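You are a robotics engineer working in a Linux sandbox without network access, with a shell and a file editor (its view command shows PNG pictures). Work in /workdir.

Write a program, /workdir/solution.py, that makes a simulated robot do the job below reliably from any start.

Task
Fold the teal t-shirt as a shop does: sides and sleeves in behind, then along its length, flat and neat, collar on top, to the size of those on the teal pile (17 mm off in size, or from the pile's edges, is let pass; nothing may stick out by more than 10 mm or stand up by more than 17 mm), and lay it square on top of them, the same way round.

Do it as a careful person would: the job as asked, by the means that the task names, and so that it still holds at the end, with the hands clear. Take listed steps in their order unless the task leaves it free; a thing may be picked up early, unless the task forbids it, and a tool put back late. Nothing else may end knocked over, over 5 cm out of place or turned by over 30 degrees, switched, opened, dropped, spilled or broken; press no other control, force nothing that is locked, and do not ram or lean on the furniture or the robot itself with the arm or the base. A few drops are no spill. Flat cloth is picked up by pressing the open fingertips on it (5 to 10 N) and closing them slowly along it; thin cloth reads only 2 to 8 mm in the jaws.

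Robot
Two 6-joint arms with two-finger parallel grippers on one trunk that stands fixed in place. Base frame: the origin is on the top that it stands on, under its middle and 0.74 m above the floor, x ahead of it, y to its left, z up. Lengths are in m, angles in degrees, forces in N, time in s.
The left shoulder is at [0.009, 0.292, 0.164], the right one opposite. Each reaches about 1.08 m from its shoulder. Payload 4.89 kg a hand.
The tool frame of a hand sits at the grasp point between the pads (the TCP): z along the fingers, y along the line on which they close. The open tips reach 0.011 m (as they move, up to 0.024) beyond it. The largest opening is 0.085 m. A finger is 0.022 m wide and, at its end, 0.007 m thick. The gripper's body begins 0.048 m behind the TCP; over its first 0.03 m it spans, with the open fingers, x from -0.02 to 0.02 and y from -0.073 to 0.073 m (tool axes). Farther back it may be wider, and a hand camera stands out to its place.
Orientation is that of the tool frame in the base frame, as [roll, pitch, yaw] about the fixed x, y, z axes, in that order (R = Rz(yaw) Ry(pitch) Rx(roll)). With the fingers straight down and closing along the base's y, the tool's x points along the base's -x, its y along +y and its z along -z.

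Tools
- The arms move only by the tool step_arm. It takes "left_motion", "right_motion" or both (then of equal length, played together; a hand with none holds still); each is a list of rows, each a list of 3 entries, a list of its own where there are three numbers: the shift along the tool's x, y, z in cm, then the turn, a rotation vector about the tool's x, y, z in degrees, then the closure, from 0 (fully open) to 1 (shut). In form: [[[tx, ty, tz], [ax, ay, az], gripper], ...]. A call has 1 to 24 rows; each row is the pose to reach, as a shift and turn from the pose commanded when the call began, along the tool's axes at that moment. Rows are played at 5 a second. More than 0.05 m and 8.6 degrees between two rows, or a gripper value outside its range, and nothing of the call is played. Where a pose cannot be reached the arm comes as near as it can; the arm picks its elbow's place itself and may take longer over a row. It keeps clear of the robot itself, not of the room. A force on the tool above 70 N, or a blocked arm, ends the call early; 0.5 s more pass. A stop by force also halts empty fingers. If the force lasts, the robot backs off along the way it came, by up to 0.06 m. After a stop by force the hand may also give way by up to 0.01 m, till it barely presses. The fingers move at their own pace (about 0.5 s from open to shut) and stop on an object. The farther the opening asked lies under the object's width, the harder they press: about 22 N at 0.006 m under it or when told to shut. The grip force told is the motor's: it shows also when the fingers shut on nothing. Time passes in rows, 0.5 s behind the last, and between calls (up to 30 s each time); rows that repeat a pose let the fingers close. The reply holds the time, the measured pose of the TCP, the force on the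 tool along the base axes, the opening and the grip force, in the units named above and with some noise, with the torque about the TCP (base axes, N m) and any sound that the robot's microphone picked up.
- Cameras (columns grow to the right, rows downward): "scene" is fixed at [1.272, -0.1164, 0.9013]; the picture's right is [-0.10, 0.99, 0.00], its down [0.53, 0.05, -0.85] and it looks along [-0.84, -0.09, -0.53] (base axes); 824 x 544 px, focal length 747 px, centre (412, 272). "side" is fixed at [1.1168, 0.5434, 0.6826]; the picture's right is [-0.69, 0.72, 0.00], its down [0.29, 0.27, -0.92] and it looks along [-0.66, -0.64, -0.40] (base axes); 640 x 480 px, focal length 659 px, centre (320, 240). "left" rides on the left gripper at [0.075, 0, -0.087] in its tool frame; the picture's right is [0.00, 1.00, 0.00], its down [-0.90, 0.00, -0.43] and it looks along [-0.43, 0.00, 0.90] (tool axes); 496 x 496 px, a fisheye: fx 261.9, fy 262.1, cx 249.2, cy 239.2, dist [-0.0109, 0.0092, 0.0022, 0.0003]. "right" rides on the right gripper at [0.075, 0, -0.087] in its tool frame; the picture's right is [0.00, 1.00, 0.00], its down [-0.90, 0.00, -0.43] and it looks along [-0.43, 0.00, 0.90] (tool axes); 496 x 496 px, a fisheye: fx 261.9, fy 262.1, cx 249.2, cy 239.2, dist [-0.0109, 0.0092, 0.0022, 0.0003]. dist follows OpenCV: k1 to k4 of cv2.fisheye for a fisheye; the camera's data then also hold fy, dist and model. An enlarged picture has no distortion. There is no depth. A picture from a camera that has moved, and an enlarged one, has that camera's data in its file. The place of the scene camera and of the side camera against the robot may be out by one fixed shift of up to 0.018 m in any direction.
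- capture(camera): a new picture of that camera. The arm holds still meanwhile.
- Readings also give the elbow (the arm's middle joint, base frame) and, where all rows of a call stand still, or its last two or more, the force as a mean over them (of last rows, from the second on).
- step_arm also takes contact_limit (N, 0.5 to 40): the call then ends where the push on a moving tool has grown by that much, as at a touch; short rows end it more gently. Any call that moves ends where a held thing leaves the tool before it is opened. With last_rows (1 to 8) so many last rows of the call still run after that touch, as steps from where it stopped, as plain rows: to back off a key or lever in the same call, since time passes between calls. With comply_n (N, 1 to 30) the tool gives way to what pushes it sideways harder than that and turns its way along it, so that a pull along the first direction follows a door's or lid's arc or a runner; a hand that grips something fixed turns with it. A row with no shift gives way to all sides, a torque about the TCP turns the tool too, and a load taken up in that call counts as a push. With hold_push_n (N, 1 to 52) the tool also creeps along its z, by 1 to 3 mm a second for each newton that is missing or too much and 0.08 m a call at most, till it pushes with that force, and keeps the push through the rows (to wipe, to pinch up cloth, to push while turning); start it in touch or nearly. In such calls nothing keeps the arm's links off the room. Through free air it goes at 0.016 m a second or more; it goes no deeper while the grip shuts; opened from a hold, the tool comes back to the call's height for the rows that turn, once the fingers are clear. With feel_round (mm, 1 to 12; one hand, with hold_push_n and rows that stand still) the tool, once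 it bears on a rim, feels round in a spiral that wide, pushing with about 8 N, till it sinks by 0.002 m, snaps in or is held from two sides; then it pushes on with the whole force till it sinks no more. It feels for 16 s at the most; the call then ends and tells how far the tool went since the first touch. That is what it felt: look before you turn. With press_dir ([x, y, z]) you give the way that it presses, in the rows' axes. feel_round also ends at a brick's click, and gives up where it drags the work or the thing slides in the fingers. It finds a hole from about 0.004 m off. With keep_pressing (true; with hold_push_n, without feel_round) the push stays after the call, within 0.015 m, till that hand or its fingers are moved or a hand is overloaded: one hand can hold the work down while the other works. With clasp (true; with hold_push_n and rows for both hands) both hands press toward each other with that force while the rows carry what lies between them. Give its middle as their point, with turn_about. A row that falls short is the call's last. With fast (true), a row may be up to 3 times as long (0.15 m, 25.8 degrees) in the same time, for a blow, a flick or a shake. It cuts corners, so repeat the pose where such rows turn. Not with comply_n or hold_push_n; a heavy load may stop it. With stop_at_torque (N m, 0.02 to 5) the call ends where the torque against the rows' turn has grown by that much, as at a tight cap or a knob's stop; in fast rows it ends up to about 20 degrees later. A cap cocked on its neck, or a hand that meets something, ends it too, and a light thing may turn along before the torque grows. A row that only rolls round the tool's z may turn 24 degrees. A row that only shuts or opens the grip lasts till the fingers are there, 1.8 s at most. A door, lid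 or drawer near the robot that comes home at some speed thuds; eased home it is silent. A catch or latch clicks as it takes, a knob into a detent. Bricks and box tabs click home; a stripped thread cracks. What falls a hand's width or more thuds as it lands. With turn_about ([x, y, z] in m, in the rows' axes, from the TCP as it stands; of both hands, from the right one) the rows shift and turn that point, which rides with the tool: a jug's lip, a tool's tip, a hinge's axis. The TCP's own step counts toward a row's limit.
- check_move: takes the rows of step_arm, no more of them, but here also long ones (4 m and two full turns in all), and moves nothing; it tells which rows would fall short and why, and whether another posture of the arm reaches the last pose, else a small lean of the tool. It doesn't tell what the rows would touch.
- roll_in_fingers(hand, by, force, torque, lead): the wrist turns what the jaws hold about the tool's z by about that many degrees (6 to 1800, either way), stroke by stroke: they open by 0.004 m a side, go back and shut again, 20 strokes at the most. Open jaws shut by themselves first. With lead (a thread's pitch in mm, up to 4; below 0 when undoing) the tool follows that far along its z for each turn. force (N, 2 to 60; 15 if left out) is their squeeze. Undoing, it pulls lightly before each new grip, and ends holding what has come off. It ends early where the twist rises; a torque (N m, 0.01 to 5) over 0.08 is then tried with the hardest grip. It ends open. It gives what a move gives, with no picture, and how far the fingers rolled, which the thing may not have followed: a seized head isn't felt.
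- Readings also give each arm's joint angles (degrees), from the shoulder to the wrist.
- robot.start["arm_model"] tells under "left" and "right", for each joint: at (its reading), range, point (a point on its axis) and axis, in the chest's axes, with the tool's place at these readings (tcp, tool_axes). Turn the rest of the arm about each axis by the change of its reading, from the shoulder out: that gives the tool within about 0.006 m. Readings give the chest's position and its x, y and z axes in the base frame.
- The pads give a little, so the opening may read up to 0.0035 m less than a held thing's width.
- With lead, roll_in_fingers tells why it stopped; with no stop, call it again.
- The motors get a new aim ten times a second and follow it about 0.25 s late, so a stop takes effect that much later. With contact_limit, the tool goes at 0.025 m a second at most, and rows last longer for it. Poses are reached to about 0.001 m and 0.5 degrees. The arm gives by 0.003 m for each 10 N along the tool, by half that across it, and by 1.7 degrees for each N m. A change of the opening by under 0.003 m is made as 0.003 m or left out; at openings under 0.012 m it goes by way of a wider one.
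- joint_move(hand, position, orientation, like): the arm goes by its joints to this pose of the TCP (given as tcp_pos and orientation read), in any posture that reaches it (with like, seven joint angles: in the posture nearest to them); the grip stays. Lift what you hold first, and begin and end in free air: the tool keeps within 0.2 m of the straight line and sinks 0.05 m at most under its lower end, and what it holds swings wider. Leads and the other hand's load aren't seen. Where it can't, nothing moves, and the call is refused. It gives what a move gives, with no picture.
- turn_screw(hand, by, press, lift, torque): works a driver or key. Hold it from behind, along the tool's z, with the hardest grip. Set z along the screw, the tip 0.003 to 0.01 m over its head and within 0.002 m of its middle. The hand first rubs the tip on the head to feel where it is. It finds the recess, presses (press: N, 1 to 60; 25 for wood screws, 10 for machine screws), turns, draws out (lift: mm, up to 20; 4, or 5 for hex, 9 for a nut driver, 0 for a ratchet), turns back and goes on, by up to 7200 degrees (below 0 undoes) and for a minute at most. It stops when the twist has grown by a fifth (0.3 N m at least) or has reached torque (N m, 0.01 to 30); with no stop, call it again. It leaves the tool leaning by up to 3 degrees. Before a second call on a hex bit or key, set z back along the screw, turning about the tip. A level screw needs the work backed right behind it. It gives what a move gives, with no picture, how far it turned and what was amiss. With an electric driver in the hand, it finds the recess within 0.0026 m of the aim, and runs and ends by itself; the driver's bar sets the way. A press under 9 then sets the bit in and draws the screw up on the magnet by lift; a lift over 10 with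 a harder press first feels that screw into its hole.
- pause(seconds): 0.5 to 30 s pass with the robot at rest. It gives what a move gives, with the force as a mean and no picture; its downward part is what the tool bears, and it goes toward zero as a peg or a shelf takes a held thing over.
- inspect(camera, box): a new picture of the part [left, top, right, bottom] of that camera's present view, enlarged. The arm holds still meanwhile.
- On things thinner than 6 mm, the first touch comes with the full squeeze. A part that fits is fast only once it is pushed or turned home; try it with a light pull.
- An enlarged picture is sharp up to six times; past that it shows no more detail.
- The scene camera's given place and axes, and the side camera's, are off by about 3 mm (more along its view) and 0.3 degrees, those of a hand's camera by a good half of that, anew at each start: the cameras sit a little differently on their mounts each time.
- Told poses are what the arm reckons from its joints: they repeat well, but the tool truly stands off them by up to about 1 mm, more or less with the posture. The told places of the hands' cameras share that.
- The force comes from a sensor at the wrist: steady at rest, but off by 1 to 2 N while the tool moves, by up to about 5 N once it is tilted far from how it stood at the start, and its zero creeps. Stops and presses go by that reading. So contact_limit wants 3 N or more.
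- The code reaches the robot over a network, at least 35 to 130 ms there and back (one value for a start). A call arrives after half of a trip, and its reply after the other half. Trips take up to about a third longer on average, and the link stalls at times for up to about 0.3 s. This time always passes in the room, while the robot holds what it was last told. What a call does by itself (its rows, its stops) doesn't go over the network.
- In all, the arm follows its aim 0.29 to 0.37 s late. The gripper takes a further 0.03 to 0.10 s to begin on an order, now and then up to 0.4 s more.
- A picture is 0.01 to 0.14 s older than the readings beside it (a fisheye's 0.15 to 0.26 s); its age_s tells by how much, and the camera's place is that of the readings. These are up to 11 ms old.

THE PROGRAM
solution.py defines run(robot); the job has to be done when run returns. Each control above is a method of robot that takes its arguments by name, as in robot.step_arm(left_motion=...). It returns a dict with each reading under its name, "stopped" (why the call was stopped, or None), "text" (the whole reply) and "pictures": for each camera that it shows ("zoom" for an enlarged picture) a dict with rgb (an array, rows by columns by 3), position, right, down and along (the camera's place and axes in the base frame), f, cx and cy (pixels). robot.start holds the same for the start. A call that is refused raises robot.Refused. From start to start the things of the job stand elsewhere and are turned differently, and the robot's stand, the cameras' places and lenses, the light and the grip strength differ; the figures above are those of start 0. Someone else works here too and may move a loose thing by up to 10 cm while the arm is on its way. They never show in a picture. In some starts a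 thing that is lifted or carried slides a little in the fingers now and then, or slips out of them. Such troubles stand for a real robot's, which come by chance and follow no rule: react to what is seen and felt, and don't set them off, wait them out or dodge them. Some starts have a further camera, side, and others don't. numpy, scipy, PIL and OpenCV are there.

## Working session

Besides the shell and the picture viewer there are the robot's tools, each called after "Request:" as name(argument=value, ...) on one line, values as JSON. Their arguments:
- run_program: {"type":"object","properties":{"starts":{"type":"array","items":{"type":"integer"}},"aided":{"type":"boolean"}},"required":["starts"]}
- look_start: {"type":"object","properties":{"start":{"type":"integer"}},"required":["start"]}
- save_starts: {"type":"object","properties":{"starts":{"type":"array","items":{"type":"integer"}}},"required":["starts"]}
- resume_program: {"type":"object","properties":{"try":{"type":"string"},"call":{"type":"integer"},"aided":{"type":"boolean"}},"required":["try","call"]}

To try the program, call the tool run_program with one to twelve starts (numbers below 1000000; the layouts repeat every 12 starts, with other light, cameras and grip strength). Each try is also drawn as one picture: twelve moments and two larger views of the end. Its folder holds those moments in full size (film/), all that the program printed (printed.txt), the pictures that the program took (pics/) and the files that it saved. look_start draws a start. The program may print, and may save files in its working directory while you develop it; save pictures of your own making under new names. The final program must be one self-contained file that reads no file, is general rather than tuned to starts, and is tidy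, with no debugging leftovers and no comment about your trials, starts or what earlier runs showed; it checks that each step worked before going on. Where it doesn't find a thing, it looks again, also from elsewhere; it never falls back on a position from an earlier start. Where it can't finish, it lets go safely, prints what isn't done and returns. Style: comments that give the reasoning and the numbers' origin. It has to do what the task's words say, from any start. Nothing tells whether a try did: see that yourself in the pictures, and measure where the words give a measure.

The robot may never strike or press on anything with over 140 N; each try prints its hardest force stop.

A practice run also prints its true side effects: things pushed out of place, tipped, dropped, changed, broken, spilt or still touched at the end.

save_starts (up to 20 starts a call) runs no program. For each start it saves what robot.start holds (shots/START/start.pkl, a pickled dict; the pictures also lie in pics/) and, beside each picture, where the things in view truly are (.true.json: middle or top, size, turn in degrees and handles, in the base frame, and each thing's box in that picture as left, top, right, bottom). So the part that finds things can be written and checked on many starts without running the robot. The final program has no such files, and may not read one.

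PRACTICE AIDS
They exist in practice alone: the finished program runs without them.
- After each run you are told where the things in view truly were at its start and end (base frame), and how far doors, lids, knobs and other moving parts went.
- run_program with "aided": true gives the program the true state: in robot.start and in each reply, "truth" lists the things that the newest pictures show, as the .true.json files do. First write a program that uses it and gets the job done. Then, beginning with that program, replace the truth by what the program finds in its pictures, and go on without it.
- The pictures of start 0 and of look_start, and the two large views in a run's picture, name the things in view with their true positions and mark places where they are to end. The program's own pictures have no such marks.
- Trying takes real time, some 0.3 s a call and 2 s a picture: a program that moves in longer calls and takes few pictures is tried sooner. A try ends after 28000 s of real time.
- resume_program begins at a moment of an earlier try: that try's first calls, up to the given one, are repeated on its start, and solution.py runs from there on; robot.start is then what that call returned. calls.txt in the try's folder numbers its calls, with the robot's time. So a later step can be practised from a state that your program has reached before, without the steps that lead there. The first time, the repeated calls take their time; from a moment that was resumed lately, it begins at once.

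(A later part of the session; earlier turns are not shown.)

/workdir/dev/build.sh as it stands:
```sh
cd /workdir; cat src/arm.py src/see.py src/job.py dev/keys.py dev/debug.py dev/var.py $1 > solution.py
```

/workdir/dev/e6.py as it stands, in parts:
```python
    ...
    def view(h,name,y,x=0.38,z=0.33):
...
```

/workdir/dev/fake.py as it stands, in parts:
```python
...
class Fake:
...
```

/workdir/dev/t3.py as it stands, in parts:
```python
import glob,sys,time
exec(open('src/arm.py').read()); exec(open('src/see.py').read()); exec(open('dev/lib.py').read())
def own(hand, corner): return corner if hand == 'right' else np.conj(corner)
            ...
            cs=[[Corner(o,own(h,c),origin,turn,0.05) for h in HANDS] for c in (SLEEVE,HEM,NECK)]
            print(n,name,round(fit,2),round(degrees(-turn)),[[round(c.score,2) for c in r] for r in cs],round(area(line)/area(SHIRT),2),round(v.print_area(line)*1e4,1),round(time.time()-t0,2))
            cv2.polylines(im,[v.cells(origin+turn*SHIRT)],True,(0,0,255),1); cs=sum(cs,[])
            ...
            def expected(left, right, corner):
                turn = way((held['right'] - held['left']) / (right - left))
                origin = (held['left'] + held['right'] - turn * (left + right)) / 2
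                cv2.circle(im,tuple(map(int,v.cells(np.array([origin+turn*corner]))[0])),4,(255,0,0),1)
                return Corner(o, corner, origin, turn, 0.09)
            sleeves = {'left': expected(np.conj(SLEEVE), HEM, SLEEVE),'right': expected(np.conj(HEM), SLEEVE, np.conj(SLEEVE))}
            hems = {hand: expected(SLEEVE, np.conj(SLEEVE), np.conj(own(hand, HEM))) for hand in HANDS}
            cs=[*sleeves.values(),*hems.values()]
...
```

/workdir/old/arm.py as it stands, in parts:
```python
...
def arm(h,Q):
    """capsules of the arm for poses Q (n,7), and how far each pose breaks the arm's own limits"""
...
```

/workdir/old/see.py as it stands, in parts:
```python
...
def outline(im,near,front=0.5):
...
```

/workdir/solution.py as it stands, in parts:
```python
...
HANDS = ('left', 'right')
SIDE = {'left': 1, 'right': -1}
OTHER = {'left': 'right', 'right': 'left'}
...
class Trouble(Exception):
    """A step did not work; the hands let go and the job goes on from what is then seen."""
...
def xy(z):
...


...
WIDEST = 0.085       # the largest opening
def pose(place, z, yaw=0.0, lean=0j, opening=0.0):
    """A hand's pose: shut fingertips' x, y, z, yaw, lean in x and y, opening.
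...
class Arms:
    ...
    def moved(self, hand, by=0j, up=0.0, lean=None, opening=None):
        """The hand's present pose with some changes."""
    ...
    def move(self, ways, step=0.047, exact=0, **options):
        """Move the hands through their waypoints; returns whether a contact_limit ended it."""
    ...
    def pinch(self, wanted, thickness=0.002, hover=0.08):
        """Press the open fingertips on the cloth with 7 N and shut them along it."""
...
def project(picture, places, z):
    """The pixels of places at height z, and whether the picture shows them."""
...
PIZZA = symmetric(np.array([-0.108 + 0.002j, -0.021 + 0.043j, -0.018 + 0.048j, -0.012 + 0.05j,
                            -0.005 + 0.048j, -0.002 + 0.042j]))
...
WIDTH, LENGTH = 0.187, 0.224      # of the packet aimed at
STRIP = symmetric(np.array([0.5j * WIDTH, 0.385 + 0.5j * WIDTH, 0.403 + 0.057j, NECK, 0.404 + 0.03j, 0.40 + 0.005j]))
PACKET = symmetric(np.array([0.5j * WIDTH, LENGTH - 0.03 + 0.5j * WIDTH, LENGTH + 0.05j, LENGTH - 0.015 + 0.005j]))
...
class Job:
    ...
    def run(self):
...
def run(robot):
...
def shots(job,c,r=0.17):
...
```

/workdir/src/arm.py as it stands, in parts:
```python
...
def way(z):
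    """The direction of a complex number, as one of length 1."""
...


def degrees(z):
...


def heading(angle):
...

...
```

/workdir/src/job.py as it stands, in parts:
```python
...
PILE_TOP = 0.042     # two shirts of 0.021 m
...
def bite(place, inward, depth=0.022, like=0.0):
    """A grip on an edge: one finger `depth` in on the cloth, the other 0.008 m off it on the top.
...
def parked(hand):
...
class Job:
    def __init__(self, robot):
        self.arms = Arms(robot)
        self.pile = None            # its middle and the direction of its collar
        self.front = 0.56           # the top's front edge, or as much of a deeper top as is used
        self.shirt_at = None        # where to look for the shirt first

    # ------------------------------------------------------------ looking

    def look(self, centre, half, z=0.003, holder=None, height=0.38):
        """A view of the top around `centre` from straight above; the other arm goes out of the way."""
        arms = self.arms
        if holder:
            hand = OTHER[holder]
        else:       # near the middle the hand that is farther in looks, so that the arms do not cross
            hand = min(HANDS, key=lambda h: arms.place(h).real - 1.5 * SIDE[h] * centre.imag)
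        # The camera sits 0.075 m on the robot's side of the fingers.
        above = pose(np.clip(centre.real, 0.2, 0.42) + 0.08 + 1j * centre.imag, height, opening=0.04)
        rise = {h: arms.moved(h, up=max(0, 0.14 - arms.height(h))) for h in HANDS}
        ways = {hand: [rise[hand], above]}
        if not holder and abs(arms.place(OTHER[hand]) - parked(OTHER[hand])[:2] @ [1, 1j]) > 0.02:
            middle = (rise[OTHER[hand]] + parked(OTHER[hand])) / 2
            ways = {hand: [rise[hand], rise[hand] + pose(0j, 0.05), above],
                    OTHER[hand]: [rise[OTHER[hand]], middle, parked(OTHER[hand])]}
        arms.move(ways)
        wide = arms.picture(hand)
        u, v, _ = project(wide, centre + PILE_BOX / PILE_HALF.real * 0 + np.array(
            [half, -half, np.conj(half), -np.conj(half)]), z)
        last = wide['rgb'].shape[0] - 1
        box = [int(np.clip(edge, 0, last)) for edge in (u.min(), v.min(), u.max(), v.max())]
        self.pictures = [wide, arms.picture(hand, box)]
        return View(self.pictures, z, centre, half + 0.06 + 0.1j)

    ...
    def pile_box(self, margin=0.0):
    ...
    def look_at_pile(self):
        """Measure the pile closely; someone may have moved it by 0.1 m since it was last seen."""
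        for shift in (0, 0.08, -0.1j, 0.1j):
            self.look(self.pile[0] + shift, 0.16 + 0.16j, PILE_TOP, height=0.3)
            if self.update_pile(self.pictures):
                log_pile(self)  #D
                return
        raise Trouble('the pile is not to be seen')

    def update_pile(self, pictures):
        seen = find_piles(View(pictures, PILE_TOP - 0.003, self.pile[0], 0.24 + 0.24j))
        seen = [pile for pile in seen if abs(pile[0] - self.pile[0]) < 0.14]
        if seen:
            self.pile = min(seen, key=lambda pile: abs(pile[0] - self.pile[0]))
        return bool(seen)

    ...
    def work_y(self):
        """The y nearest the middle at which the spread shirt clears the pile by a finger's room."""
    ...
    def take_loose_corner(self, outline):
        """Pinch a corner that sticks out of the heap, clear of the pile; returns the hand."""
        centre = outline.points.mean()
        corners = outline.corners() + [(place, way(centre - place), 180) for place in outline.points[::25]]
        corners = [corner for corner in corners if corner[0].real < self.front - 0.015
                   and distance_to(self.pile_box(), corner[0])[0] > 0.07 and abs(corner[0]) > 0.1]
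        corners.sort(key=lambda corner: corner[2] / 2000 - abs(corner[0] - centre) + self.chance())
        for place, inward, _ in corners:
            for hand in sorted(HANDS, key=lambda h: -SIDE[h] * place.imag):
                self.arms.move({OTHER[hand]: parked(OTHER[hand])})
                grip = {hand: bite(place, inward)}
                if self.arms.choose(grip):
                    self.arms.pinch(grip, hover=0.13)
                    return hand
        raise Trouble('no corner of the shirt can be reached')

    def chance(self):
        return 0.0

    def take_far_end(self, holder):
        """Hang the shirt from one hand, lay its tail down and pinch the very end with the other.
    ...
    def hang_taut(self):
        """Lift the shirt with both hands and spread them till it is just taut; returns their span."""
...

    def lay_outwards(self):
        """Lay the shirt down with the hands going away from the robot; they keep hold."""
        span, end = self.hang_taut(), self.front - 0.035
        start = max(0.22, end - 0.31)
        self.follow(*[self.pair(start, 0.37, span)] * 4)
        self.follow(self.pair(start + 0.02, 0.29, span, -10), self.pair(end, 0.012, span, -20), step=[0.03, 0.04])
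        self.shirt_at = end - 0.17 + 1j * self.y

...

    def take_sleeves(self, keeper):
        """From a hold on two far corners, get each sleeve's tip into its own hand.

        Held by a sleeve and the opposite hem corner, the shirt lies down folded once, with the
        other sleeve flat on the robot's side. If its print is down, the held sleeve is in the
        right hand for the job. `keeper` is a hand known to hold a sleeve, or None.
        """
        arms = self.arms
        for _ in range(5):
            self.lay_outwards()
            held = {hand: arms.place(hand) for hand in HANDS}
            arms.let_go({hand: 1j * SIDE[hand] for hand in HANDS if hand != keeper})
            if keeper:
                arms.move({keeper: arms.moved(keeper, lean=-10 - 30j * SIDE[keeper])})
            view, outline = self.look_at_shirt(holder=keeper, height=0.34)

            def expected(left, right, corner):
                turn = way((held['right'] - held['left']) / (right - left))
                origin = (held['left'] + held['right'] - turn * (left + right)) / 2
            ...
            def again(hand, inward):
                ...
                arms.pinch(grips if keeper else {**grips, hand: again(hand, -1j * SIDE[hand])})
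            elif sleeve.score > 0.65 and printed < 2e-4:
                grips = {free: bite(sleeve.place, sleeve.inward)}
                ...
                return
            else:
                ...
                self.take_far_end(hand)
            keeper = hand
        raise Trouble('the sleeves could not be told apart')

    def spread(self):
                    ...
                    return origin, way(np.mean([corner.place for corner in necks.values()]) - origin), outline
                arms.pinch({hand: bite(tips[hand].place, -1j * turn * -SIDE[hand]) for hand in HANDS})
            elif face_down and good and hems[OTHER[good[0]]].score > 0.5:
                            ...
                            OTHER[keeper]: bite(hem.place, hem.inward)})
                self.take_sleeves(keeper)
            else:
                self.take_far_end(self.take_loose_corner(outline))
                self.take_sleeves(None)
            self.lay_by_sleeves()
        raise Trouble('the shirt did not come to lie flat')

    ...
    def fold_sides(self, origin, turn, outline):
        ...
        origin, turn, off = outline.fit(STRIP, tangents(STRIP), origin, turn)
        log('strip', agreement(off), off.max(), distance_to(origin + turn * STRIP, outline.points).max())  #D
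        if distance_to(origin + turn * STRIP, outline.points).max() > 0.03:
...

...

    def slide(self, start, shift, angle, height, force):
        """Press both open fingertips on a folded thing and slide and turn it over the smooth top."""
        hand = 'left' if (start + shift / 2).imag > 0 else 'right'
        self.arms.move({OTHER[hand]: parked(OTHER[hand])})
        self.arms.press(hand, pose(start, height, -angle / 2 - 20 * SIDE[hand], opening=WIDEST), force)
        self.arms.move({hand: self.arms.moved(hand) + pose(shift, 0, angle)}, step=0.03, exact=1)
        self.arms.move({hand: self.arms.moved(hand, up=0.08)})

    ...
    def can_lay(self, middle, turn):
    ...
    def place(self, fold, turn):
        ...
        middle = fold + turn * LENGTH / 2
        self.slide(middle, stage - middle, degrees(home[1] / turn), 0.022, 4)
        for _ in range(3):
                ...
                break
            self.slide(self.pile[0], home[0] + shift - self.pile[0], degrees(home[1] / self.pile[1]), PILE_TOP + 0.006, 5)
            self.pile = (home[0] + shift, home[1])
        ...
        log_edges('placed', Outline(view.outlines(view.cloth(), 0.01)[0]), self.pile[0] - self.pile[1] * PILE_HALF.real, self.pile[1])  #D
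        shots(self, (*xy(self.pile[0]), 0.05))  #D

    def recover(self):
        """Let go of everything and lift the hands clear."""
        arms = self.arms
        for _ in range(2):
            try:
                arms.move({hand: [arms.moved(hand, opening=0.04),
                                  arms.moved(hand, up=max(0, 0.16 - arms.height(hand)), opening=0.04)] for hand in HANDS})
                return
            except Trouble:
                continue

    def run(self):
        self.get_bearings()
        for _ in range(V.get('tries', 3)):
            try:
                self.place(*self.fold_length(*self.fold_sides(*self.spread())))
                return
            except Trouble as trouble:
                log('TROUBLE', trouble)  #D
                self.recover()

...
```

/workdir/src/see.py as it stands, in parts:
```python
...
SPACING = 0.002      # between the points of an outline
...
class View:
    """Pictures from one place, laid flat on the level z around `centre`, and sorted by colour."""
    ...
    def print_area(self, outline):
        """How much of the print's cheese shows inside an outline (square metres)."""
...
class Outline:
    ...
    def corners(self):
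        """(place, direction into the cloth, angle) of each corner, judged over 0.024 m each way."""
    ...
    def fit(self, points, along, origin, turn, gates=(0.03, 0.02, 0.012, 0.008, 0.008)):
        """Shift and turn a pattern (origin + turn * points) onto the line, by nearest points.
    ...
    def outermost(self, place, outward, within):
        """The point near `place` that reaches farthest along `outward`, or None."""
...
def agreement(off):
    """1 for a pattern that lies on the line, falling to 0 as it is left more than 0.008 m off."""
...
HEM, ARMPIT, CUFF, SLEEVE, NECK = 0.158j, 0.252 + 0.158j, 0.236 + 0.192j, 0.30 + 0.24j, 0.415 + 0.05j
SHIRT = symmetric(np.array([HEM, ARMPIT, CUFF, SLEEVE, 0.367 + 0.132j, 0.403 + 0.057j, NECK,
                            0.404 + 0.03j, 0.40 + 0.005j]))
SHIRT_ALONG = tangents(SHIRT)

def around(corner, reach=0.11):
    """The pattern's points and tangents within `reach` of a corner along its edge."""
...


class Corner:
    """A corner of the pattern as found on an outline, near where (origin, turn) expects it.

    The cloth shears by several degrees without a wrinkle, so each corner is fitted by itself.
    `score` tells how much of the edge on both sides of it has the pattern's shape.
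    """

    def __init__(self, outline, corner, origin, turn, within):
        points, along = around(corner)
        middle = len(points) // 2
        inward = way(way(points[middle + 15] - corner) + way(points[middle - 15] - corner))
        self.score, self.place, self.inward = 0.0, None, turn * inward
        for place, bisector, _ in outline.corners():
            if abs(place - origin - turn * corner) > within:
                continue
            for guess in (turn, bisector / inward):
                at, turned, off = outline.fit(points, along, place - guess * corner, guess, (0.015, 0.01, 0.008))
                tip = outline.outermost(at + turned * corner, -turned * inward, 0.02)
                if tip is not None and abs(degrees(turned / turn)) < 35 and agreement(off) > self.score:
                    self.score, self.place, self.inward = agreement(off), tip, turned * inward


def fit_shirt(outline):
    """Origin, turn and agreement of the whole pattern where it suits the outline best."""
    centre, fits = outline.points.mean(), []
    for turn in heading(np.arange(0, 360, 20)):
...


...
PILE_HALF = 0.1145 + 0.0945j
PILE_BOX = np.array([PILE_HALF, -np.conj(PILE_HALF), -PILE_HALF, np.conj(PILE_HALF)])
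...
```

View /workdir/tmp/diag.png

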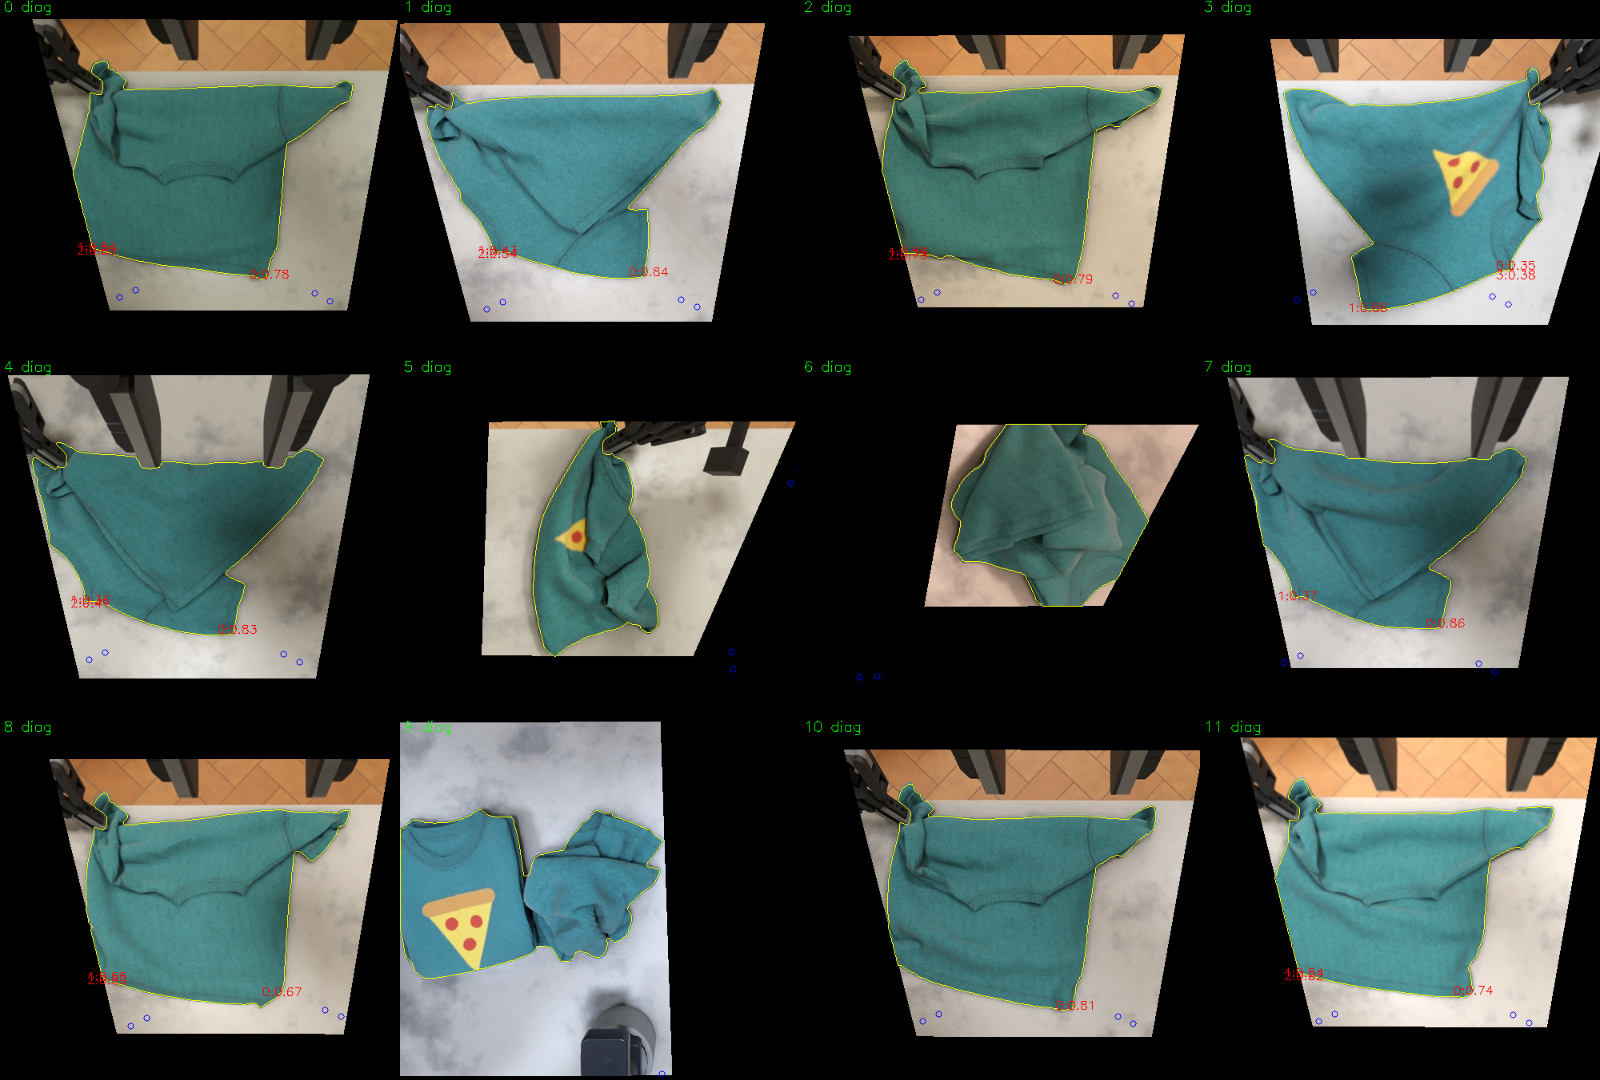

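View /workdir/tmp/flat.png

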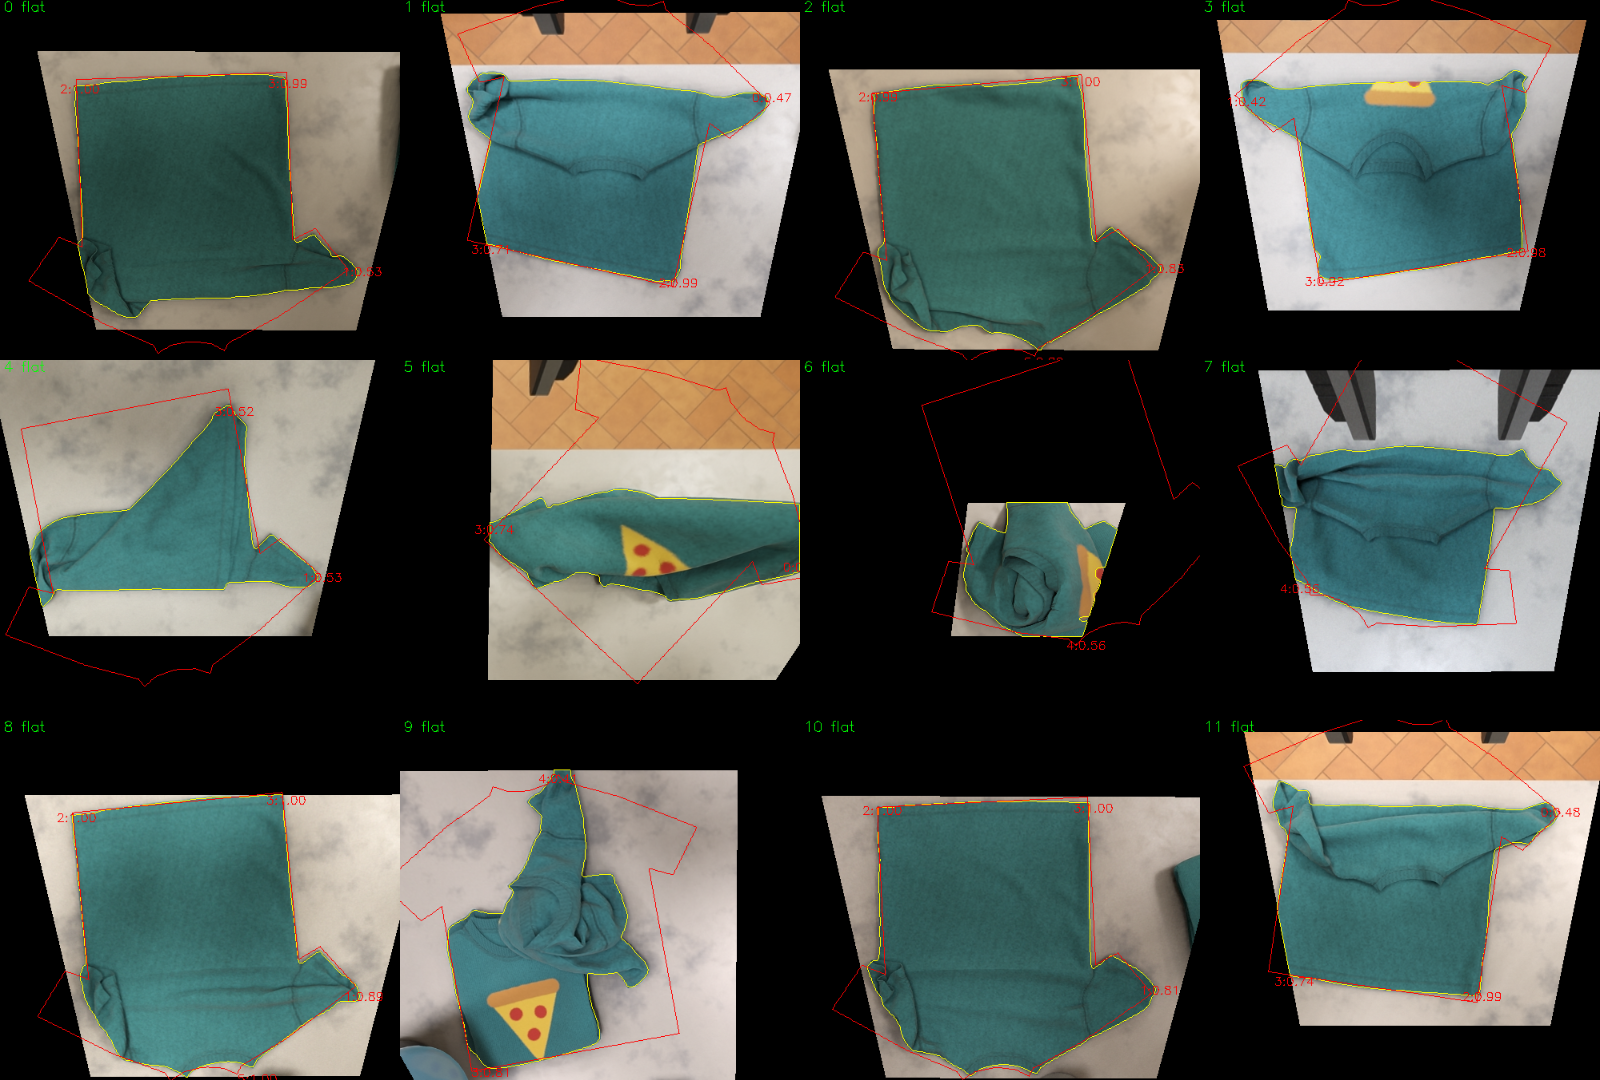

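```bash
cd /workdir; python3 - <<'E'
import re
s=open('src/see.py').read()
old=s[s.index("def around(corner"):s.index("def fit_shirt")]
new='''class Corner:
    """A corner of the pattern as found on an outline, near where (origin, turn) expects it.

    The cloth shears by several degrees without a wrinkle, so each corner is fitted by itself.
    `score` tells how much of the edge within `reach` of it has the pattern's shape.
    """

    def __init__(self, outline, corner, origin, turn, within, reach=0.11):
        middle = int(reach / SPACING)
        index = (np.argmin(np.abs(SHIRT - corner)) + np.arange(-middle, middle + 1)) % len(SHIRT)
        points, along = SHIRT[index], SHIRT_ALONG[index]
        inward = way(way(points[middle + 15] - corner) + way(points[middle - 15] - corner))
        self.score, self.place, self.inward = 0.0, None, turn * inward
        for place, bisector, _ in outline.corners():
            if abs(place - origin - turn * corner) > within:
                continue
            for guess in (turn, bisector / inward):
                at, turned, off = outline.fit(points, along, place - guess * corner, guess, (0.02, 0.015, 0.01, 0.008))
                tip = outline.outermost(at + turned * corner, -turned * inward, 0.025)
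                score = agreement(off * 0.11 / reach)
                if tip is not None and abs(degrees(turned / turn)) < 35 and score > self.score:
                    self.score, self.place, self.inward = score, tip, turned * inward


'''
open('src/see.py','w').write(s.replace(old,new))
t=open('dev/t3.py').read().replace("turn, 0.09)","turn, 0.13, 0.19)").replace("round(c.score,2)","round(float(c.score),2)")
open('dev/t3.py','w').write(t)
E
python3 dev/t3.py | grep diag
cat > dev/t4.py <<'E'
exec(open('src/arm.py').read()); exec(open('src/see.py').read()); exec(open('src/job.py').read()); exec(open('dev/fake.py').read())
import time
def log(*a): pass
P=[(0.38,-0.281,90),(0.381,-0.301,95),(0.304,-0.369,90),(0.363,-0.465,88),(0.252,0.621,-94),(0.315,-0.534,83),(0.277,-0.248,119),(0.264,0.654,-84),(0.377,-0.329,82),(0.214,0.226,-74),(0.284,-0.27,107),(0.38,-0.338,80)]
for hold in 'AB':
  V=dict(hold=hold)
  for n,(x,y,a) in enumerate(P):
    j=Job(Fake(n)); j.pile=home=(complex(x,y),heading(a+90)); j.front=0.51 if n in(5,6) else 0.56; t=time.time()
    shifts = sorted((x - 1j * y * np.sign(home[0].imag) for x in np.arange(0, 0.13, 0.03) for y in np.arange(0, 0.46, 0.05)), key=abs)
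    shift = next((s for s in shifts if (j.pile_box() + s).real.max() < j.front and j.can_lay(home[0] + s, home[1])), None)
    print(hold,n,home[0],shift,round(j.work_y(),2),round(time.time()-t,2))
E
python3 dev/t4.py
```

```text
0 diag [3, 2] [0.74, 0.6, 0.0, 1.0] 0.0 0.02
1 diag [3, 1] [0.9, 0.55, 0.57, 0.9] 0.0 0.02
2 diag [3, 2] [0.79, 0.56, 0.72, 0.99] 0.0 0.01
3 diag [1, 3] [0.38, 0.96, 0.87, 0.53] 26.7 0.02
4 diag [3, 1] [0.94, 0.39, 0.58, 0.86] 0.0 0.02
5 diag [1, 3] [0.0, 0.74, 0.0, 0.0] 10.7 0.01
6 diag [1, 2] [0.0, 0.0, 0.0, 0.0] 0.0 0.0
7 diag [3, 1] [0.97, 0.57, 0.57, 0.83] 0.0 0.02
8 diag [3, 2] [0.72, 0.6, 0.65, 0.96] 0.0 0.02
9 diag [1, 2] [0.0, 0.0, 0.0, 0.0] 36.1 0.0
10 diag [3, 2] [0.77, 0.57, 0.64, 1.0] 0.0 0.01
11 diag [3, 2] [0.71, 0.6, 0.68, 0.98] 0.0 0.01
A 0 (0.38-0.281j) 0j 0.1 0.02
A 1 (0.381-0.301j) 0j 0.07 0.01
A 2 (0.304-0.369j) 0j 0.01 0.04
A 3 (0.363-0.465j) 0.05j 0.0 0.11
A 4 (0.252+0.621j) (0.09-0.15000000000000002j) -0.0 1.7
A 5 (0.315-0.534j) 0.1j 0.0 0.28
A 6 (0.277-0.248j) 0j 0.11 0.03
A 7 (0.264+0.654j) (0.06-0.15000000000000002j) -0.0 1.97
A 8 (0.377-0.329j) 0j 0.05 0.02
A 9 (0.214+0.226j) -0.1j -0.16 0.76
A 10 (0.284-0.27j) 0j 0.11 0.03
A 11 (0.38-0.338j) 0j 0.04 0.03
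B 0 (0.38-0.281j) 0j 0.1 0.01
B 1 (0.381-0.301j) 0j 0.07 0.01
B 2 (0.304-0.369j) 0j 0.01 0.04
B 3 (0.363-0.465j) 0.05j 0.0 0.09
B 4 (0.252+0.621j) (0.09-0.15000000000000002j) -0.0 2.07
B 5 (0.315-0.534j) 0.1j 0.0 0.39
B 6 (0.277-0.248j) 0j 0.11 0.03
B 7 (0.264+0.654j) (0.06-0.15000000000000002j) -0.0 2.12
B 8 (0.377-0.329j) 0j 0.05 0.02
B 9 (0.214+0.226j) -0.1j -0.16 0.76
B 10 (0.284-0.27j) 0j 0.11 0.03
B 11 (0.38-0.338j) 0j 0.04 0.02
```

```bash
cd /workdir; python3 - <<'E'
s=open('src/see.py').read()
s=s.replace("agreement(off * 0.11 / reach)","agreement(off)")
open('src/see.py','w').write(s)
s=open('src/job.py').read()
def rep(a,b):
    global s
    assert s.count(a)==1,(a,s.count(a))
    s=s.replace(a,b)
rep("centre + PILE_BOX / PILE_HALF.real * 0 + np.array(\n            [half, -half, np.conj(half), -np.conj(half)]), z)","centre + np.array([half, -half, np.conj(half), -np.conj(half)]), z)")
rep("""    def chance(self):
        return 0.0

""","")
rep("+ self.chance())","+ self.chance.uniform(0, 0.02))")
rep("""        self.shirt_at = None        # where to look for the shirt first
""","""        self.shirt_at = None        # where to look for the shirt first
        self.pile_top = PILE_TOP
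        self.chance = np.random.default_rng(0)      # so that a grip that failed is not tried over and over
""")
rep("""    def lay_outwards(self):
        \"\"\"Lay the shirt down with the hands going away from the robot; they keep hold.\"\"\"
        span, end = self.hang_taut(), self.front - 0.035
""","""    def take_far_corners(self, outline):
        \"\"\"Get hold of two corners that are as far apart as the shirt allows; returns their span.\"\"\"
        hand = self.take_loose_corner(outline)
        for _ in range(3):
            self.take_far_end(hand)
            span = self.hang_taut()
            if span > 0.43:
                return span
            self.arms.move({hand: [self.arms.moved(hand, by * 1j * SIDE[hand], opening=0.04) for by in (0, 0.1)]})
            hand = OTHER[hand]
        raise Trouble('the shirt is tangled')

    def lay_outwards(self, span):
        \"\"\"Lay the shirt down with the hands going away from the robot; they keep hold.\"\"\"
        end = self.front - 0.035
""")
rep("def take_sleeves(self, keeper):","def take_sleeves(self, span, keeper):")
rep("            self.lay_outwards()\n","            self.lay_outwards(span)\n")
rep("turn, 0.09)","turn, 0.13, 0.19)")
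old=s[s.index("            hems = {hand: expected(SLEEVE"):s.index("            elif sleeve.score > 0.65 and printed")]
rep(old,"""            hems = {hand: expected(SLEEVE, np.conj(SLEEVE), np.conj(own(OTHER[hand], HEM))) for hand in HANDS}
            hand = keeper or max(HANDS, key=lambda h: max(sleeves[h].score, hems[h].score))
            free, sleeve, hem, printed = OTHER[hand], sleeves[hand], hems[hand], view.print_area(outline.points)
            log('diagonal', keeper, [c.score for c in (*sleeves.values(), *hems.values())], printed * 1e4)  #D
            if hem.score > max(0.7, sleeve.score + 0.1):        # held by both sleeves
                grips = {free: bite(hem.place, hem.inward)}
                arms.pinch(grips if keeper else {**grips, hand: again(hand, -1j * SIDE[hand])})
""")
rep("""            keeper = hand
        raise Trouble('the sleeves""","""            keeper, span = hand, self.hang_taut()
        raise Trouble('the sleeves""")
rep("bite(tips[hand].place, -1j * turn * -SIDE[hand])","bite(tips[hand].place, -turn * own(hand, 1j))")
rep("self.take_sleeves(keeper)\n","self.take_sleeves(self.hang_taut(), keeper)\n")
rep("""                self.take_far_end(self.take_loose_corner(outline))
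                self.take_sleeves(None)
""","""                self.take_sleeves(self.take_far_corners(outline), None)
""")
rep("self.look(self.pile[0] + shift, 0.16 + 0.16j, PILE_TOP, height=0.3)","self.look(self.pile[0] + shift, 0.16 + 0.16j, self.pile_top, height=0.3)")
rep("View(pictures, PILE_TOP - 0.003, self.pile[0]","View(pictures, self.pile_top - 0.003, self.pile[0]")
rep("""    def slide(self, start, shift, angle, height, force):""","""    def slide(self, start, shifts, angle, height, force):""")
rep("""        hand = 'left' if (start + shift / 2).imag > 0 else 'right'
""","""        hand = 'left' if (start + shifts[-1] / 2).imag > 0 else 'right'
""")
rep("self.arms.move({hand: self.arms.moved(hand) + pose(shift, 0, angle)}, step=0.03, exact=1)",
    "self.arms.move({hand: [self.arms.moved(hand) + pose(shift, 0, angle * (k + 1) / len(shifts))\n                               for k, shift in enumerate(shifts)]}, step=0.03, exact=len(shifts))")
rep("self.slide(middle, stage - middle,","self.slide(middle, [stage - middle],")
rep("""            self.slide(self.pile[0], home[0] + shift - self.pile[0], degrees""","""            rest = home[0] + shift - self.pile[0]
            self.slide(self.pile[0], [rest.real + 0j, 1.05 * rest], degrees""")
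rep("""        shots(self, (*xy(self.pile[0]), 0.05))  #D
""","""        shots(self, (*xy(self.pile[0]), 0.05))  #D
        self.pile_top += 0.021
        self.push_pile_to(home[0])

    def push_pile_to(self, goal):
        \"\"\"Push the pile by its lowest shirt, first across, then along; two open fingers keep it straight.\"\"\"
        arms = self.arms
        for axis, half in ((1j, PILE_HALF.imag), (1, PILE_HALF.real)):
            middle, turn = self.pile
            rest = ((goal - middle) / (axis * turn)).real
            if abs(rest) < 0.015:
                continue
            hand, ahead = 'left' if middle.imag > 0 else 'right', np.sign(rest) * axis * turn
            yaw = (degrees(ahead) + 90 - 30 * SIDE[hand]) % 180 - 90 + 30 * SIDE[hand]
            arms.move({OTHER[hand]: parked(OTHER[hand])})
            arms.move({hand: [pose(middle + (along - half - 0.004) * ahead, z, yaw, 25 * ahead, WIDEST) for along, z in (
                (-0.03, 0.14), (-0.03, 0), (abs(rest), 0), (abs(rest) - 0.03, 0), (abs(rest) - 0.04, 0.14))]},
                step=[0.047, 0.04, 0.02, 0.03, 0.047], exact=4)
            self.pile = (middle + abs(rest) * ahead, turn)
            self.look_at_pile()
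            shots(self, (*xy(self.pile[0]), 0.05))  #D
""")
open('src/job.py','w').write(s)
E
python3 dev/t3.py | grep diag; sh dev/build.sh; python3 -m pyflakes solution.py 2>/dev/null | head; python3 -c "import solution"
```

```text
0 diag [3, 2] [0.62, 0.51, 0.0, 0.97] 0.0 0.02
1 diag [3, 1] [0.83, 0.48, 0.49, 0.77] 0.0 0.02
2 diag [3, 2] [0.69, 0.4, 0.59, 0.95] 0.0 0.01
3 diag [1, 3] [0.22, 0.86, 0.75, 0.37] 26.7 0.02
4 diag [3, 1] [0.83, 0.22, 0.49, 0.72] 0.0 0.02
5 diag [1, 3] [0.0, 0.6, 0.0, 0.0] 10.7 0.01
6 diag [1, 2] [0.0, 0.0, 0.0, 0.0] 0.0 0.0
7 diag [3, 1] [0.86, 0.46, 0.48, 0.68] 0.0 0.01
8 diag [3, 2] [0.61, 0.51, 0.53, 0.91] 0.0 0.02
9 diag [1, 2] [0.0, 0.0, 0.0, 0.0] 36.1 0.0
10 diag [3, 2] [0.69, 0.48, 0.49, 0.99] 0.0 0.01
11 diag [3, 2] [0.64, 0.51, 0.49, 0.91] 0.0 0.01
```

```bash
cd /workdir; cat > dev/dry.py <<'E'
"""dry run of solution.py on a kinematic robot with drawn pictures (only to catch slips in the code)"""
import sys,os,time
os.makedirs('/workdir/tmp/dry',exist_ok=True); os.chdir('/workdir/tmp/dry')
exec(open('/workdir/solution.py').read()); exec(open('/workdir/dev/fake.py').read())
P=[(0.38,-0.281,90),(0.381,-0.301,95),(0.304,-0.369,90),(0.363,-0.465,88),(0.252,0.621,-94),(0.315,-0.534,83),(0.277,-0.248,119),(0.264,0.654,-84),(0.377,-0.329,82),(0.214,0.226,-74),(0.284,-0.27,107),(0.38,-0.338,80)]
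W={}
class Drawn(Fake):
    def step_arm(s,**k):
        R=Fake.step_arm(s,**k); span=R['left_tcp_pos'][1]-R['right_tcp_pos'][1]
        R['right_contact_force']=[0,max(0,span-0.465)*270,7. if R['right_tcp_pos'][2]<0.045+(W.get('zz',0)) else 0]
        R['left_contact_force']=[0,0,7. if R['left_tcp_pos'][2]<0.045+W.get('zz',0) else 0]
        for h in HANDS:
            if k.get(h+'_motion'): s.state[h+'_gripper_width']=R[h+'_gripper_width']=max(0.003,WIDEST*(1-k[h+'_motion'][-1][2]))
        return R
    def capture(s,camera):
        h=camera if camera in HANDS else 'left'
        R=Rot.from_euler('xyz',s.state[h+'_orientation'],degrees=True)
        p=dict(position=np.array(s.state[h+'_tcp_pos'])+R.apply([0.075,0,-0.087]),right=np.array([0,1.,0]),down=np.array([1.,0,0]),along=np.array([0,0,-1.]),f=330.,cx=400,cy=400)
        p['rgb']=im=np.full((800,800,3),170,np.uint8)
        def draw(poly,z,col):
            u,v,_=project(p,poly,z); cv2.fillPoly(im,[np.round(np.c_[u.ravel(),v.ravel()]*16).astype(np.int32)],col,shift=4)
        m,r=W['pile']; z=W['top']-0.003
        draw(m+r*PILE_BOX,z,(66,120,126)); draw(m+r*PIZZA,z,(200,150,80)); draw(m+r*PIZZA[PIZZA.real<-0.022],z,(220,200,90))
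        if W['shirt'] is not None: draw(W['shirt'],0.003,(66,120,126))
        return dict(pictures={camera:p})
def after(name,f):
    g=getattr(Job,name)
    def h(self,*a,**k):
        r=g(self,*a,**k); f(self,*a); return r
    setattr(Job,name,h)
_look=Job.look_at_shirt
def look2(self,*a,**k):
    if k.get('half')==0.17+0.2j:
        hp=self.arms.place(k['holder']); W['shirt']=hp+way(self.shirt_at-hp)*np.array([0.1+0.05j,0.3+0.06j,0.4,0.3-0.06j,0.1-0.05j])
    return _look(self,*a,**k)
Job.look_at_shirt=look2
def diag(self,span):
    l,r=(self.arms.place(h) for h in HANDS); t=way((r-l)/(HEM-np.conj(SLEEVE))); S=(l+r-t*(HEM+np.conj(SLEEVE)))/2+t*SHIRT; W['shirt']=S[S.real<l.real]
after('lay_outwards',diag)
def flat(self): W['o']=self.front-0.02+1j*self.y; W['shirt']=W['o']-SHIRT; W['k']=0
after('lay_by_sleeves',flat)
def roll(self,*a):
    W['k']+=1; S=SHIRT
    if W['k']==1: W['shirt']=W['o']-(S.real+1j*np.maximum(S.imag,-WIDTH/2))
    if W['k']==2: W['shirt']=W['o']-STRIP
    if W['k']==3: W['shirt']=W['o']-0.175+PACKET
after('roll_over',roll)
def slid(self,start,shifts,angle,height,force):
    if height>0.03: W['pile']=(W['pile'][0]+shifts[-1]/1.05,W['pile'][1]*heading(angle))
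    else: W['shirt']=start+shifts[-1]+(W['shirt']-start)*heading(angle)
    W['zz']=0.02
after('slide',slid)
def carried(self,*a): W['shirt']=None
after('carry',carried)
_push=Job.push_pile_to
def push(self,g):
    W['top']=0.063; lp=Job.look_at_pile
    def lp2(s): W['pile']=s.pile; lp(s)
    Job.look_at_pile=lp2; _push(self,g); Job.look_at_pile=lp
Job.push_pile_to=push
for n in map(int,sys.argv[1:]):
    x,y,a=P[n]; W.update(pile=(complex(x,y),heading(a+90)),top=0.042,zz=0,shirt=0.3-0.02j*np.sign(y)*3+np.array([0.1,0.07j,-0.08+0.05j,-0.08-0.05j,-0.07j]))
    open('log.txt','w').close(); t=time.process_time(); R=Drawn(n); run(R)
    print('==',n,'sim',round(R.state['clock']),'cpu',round(time.process_time()-t,1)); os.system("grep -v '^  step' log.txt | grep -v '^view' | cut -c1-220"+(" | grep -A30 -E 'STRAIN|TROUBLE|Trace' | grep -vE '^(EDGES|lie|taut|pinched|pile|diagonal|strip)'" if len(sys.argv)>2 else ''))
E
python3 dev/dry.py 0
```

```text
V {'n': 0, 'tries': 2, 'scoop': 1, 'hold': 'A', 'clear': 0.05}
bearings (0.379-0.281j -1.000+0.000j) 0.560 0.295+0.063j 0.100
lie 0.079 96.8 False ((0.000 0.000) (0.000 0.000) (0.000 0.000)) 0.124
pinched ((left 0.003))
pinched ((right 0.003))
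taut 0.480 4.050
diagonal None (0.999 0.493 0.769 0.514) 0.000
pinched ((left 0.003) (right 0.003))
taut 0.480 4.050
lie 1.000 0.003 True ((1.000 1.000) (1.000 1.000) (1.000 1.000)) 0.999
pinched ((left 0.003) (right 0.003))
EDGES side 0.540+0.100j 180.0 sides -93/157 -93/157 -93/157 -93/157 -92/157 -92/157 -92/212 -92/238 -92/180 -92/110 ends 0/393 0/413 0/400 0/413 0/392
pinched ((left 0.003) (right 0.003))
EDGES side 0.540+0.100j 180.0 sides -93/92 -93/92 -93/92 -93/92 -92/93 -92/93 -92/93 -92/93 -92/93 -92/93 ends 0/393 0/413 0/400 0/413 0/393
strip 1.000 0.002 0.001
pinched ((left 0.003) (right 0.003))
EDGES packet 0.367+0.101j 0.023 sides -89/90 -90/89 -90/89 -90/89 -90/89 ends 0/197 0/215 0/202 0/215 0/196
shift 0.000+0.000j
TROUBLE the fingers found nothing to press on
lie 0.153 -179.8 False ((0.000 0.000) (0.000 0.000) (0.753 0.743)) 0.296
pinched ((left 0.003))
pinched ((right 0.003))
taut 0.480 4.050
diagonal None (0.999 0.493 0.769 0.514) 0.000
pinched ((left 0.003) (right 0.003))
taut 0.480 4.050
lie 1.000 0.003 True ((1.000 1.000) (1.000 1.000) (1.000 1.000)) 0.999
pinched ((left 0.003) (right 0.003))
EDGES side 0.540+0.100j 180.0 sides -93/157 -93/157 -93/157 -93/157 -92/157 -92/157 -92/212 -92/238 -92/180 -92/110 ends 0/393 0/413 0/400 0/413 0/392
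pinched ((left 0.003) (right 0.003))
EDGES side 0.540+0.100j 180.0 sides -93/92 -93/92 -93/92 -93/92 -92/93 -92/93 -92/93 -92/93 -92/93 -92/93 ends 0/393 0/413 0/400 0/413 0/393
strip 1.000 0.002 0.001
pinched ((left 0.003) (right 0.003))
EDGES packet 0.367+0.101j 0.023 sides -89/90 -90/89 -90/89 -90/89 -90/89 ends 0/197 0/215 0/202 0/215 0/196
shift 0.000+0.000j
TROUBLE the fingers found nothing to press on
== 0 sim 244 cpu 3.8
```

```bash
cd /workdir; sed -i 's/0\.045+/0.029+/g; s/W\[.zz.\]=0.02$/W["zz"]=0.025 if height<0.03 or W["zz"] else 0/' dev/dry.py; python3 dev/dry.py 0 1 2 3 4 5 6 7 8 9 10 11; python3 dev/dry.py 4 | tail -12
```

```text
== 0 sim 145 cpu 2.4
== 1 sim 144 cpu 2.7
== 2 sim 142 cpu 2.8
== 3 sim 163 cpu 2.9
== 4 sim 171 cpu 5.0
== 5 sim 166 cpu 2.4
== 6 sim 142 cpu 2.3
== 7 sim 170 cpu 5.0
== 8 sim 143 cpu 2.5
== 9 sim 171 cpu 3.8
== 10 sim 143 cpu 2.6
== 11 sim 142 cpu 2.3
pinched ((left 0.003) (right 0.003))
EDGES packet 0.367+0.001j 0.023 sides -89/90 -90/89 -90/89 -90/89 -90/89 ends 0/197 0/215 0/202 0/215 0/196
shift 0.090-0.150j
pile 0.342+0.471j -3.771 ()
EDGES packet 0.230+0.007j -3.799 sides -90/90 -90/90 -90/90 -90/90 -90/90 ends 0/196 0/216 0/202 0/215 0/197
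pile 0.342+0.471j -3.877 ()
pinched ((left 0.003) (right 0.003))
pile 0.342+0.471j -3.877 ()
EDGES placed 0.228+0.479j -3.877 sides -90/90 -90/91 -90/91 -90/90 -91/90 ends 4/224 4/224 5/224 4/224 4/223
pile 0.353+0.614j -4.019 ()
pile 0.253+0.621j -4.173 ()
== 4 sim 171 cpu 4.6
```

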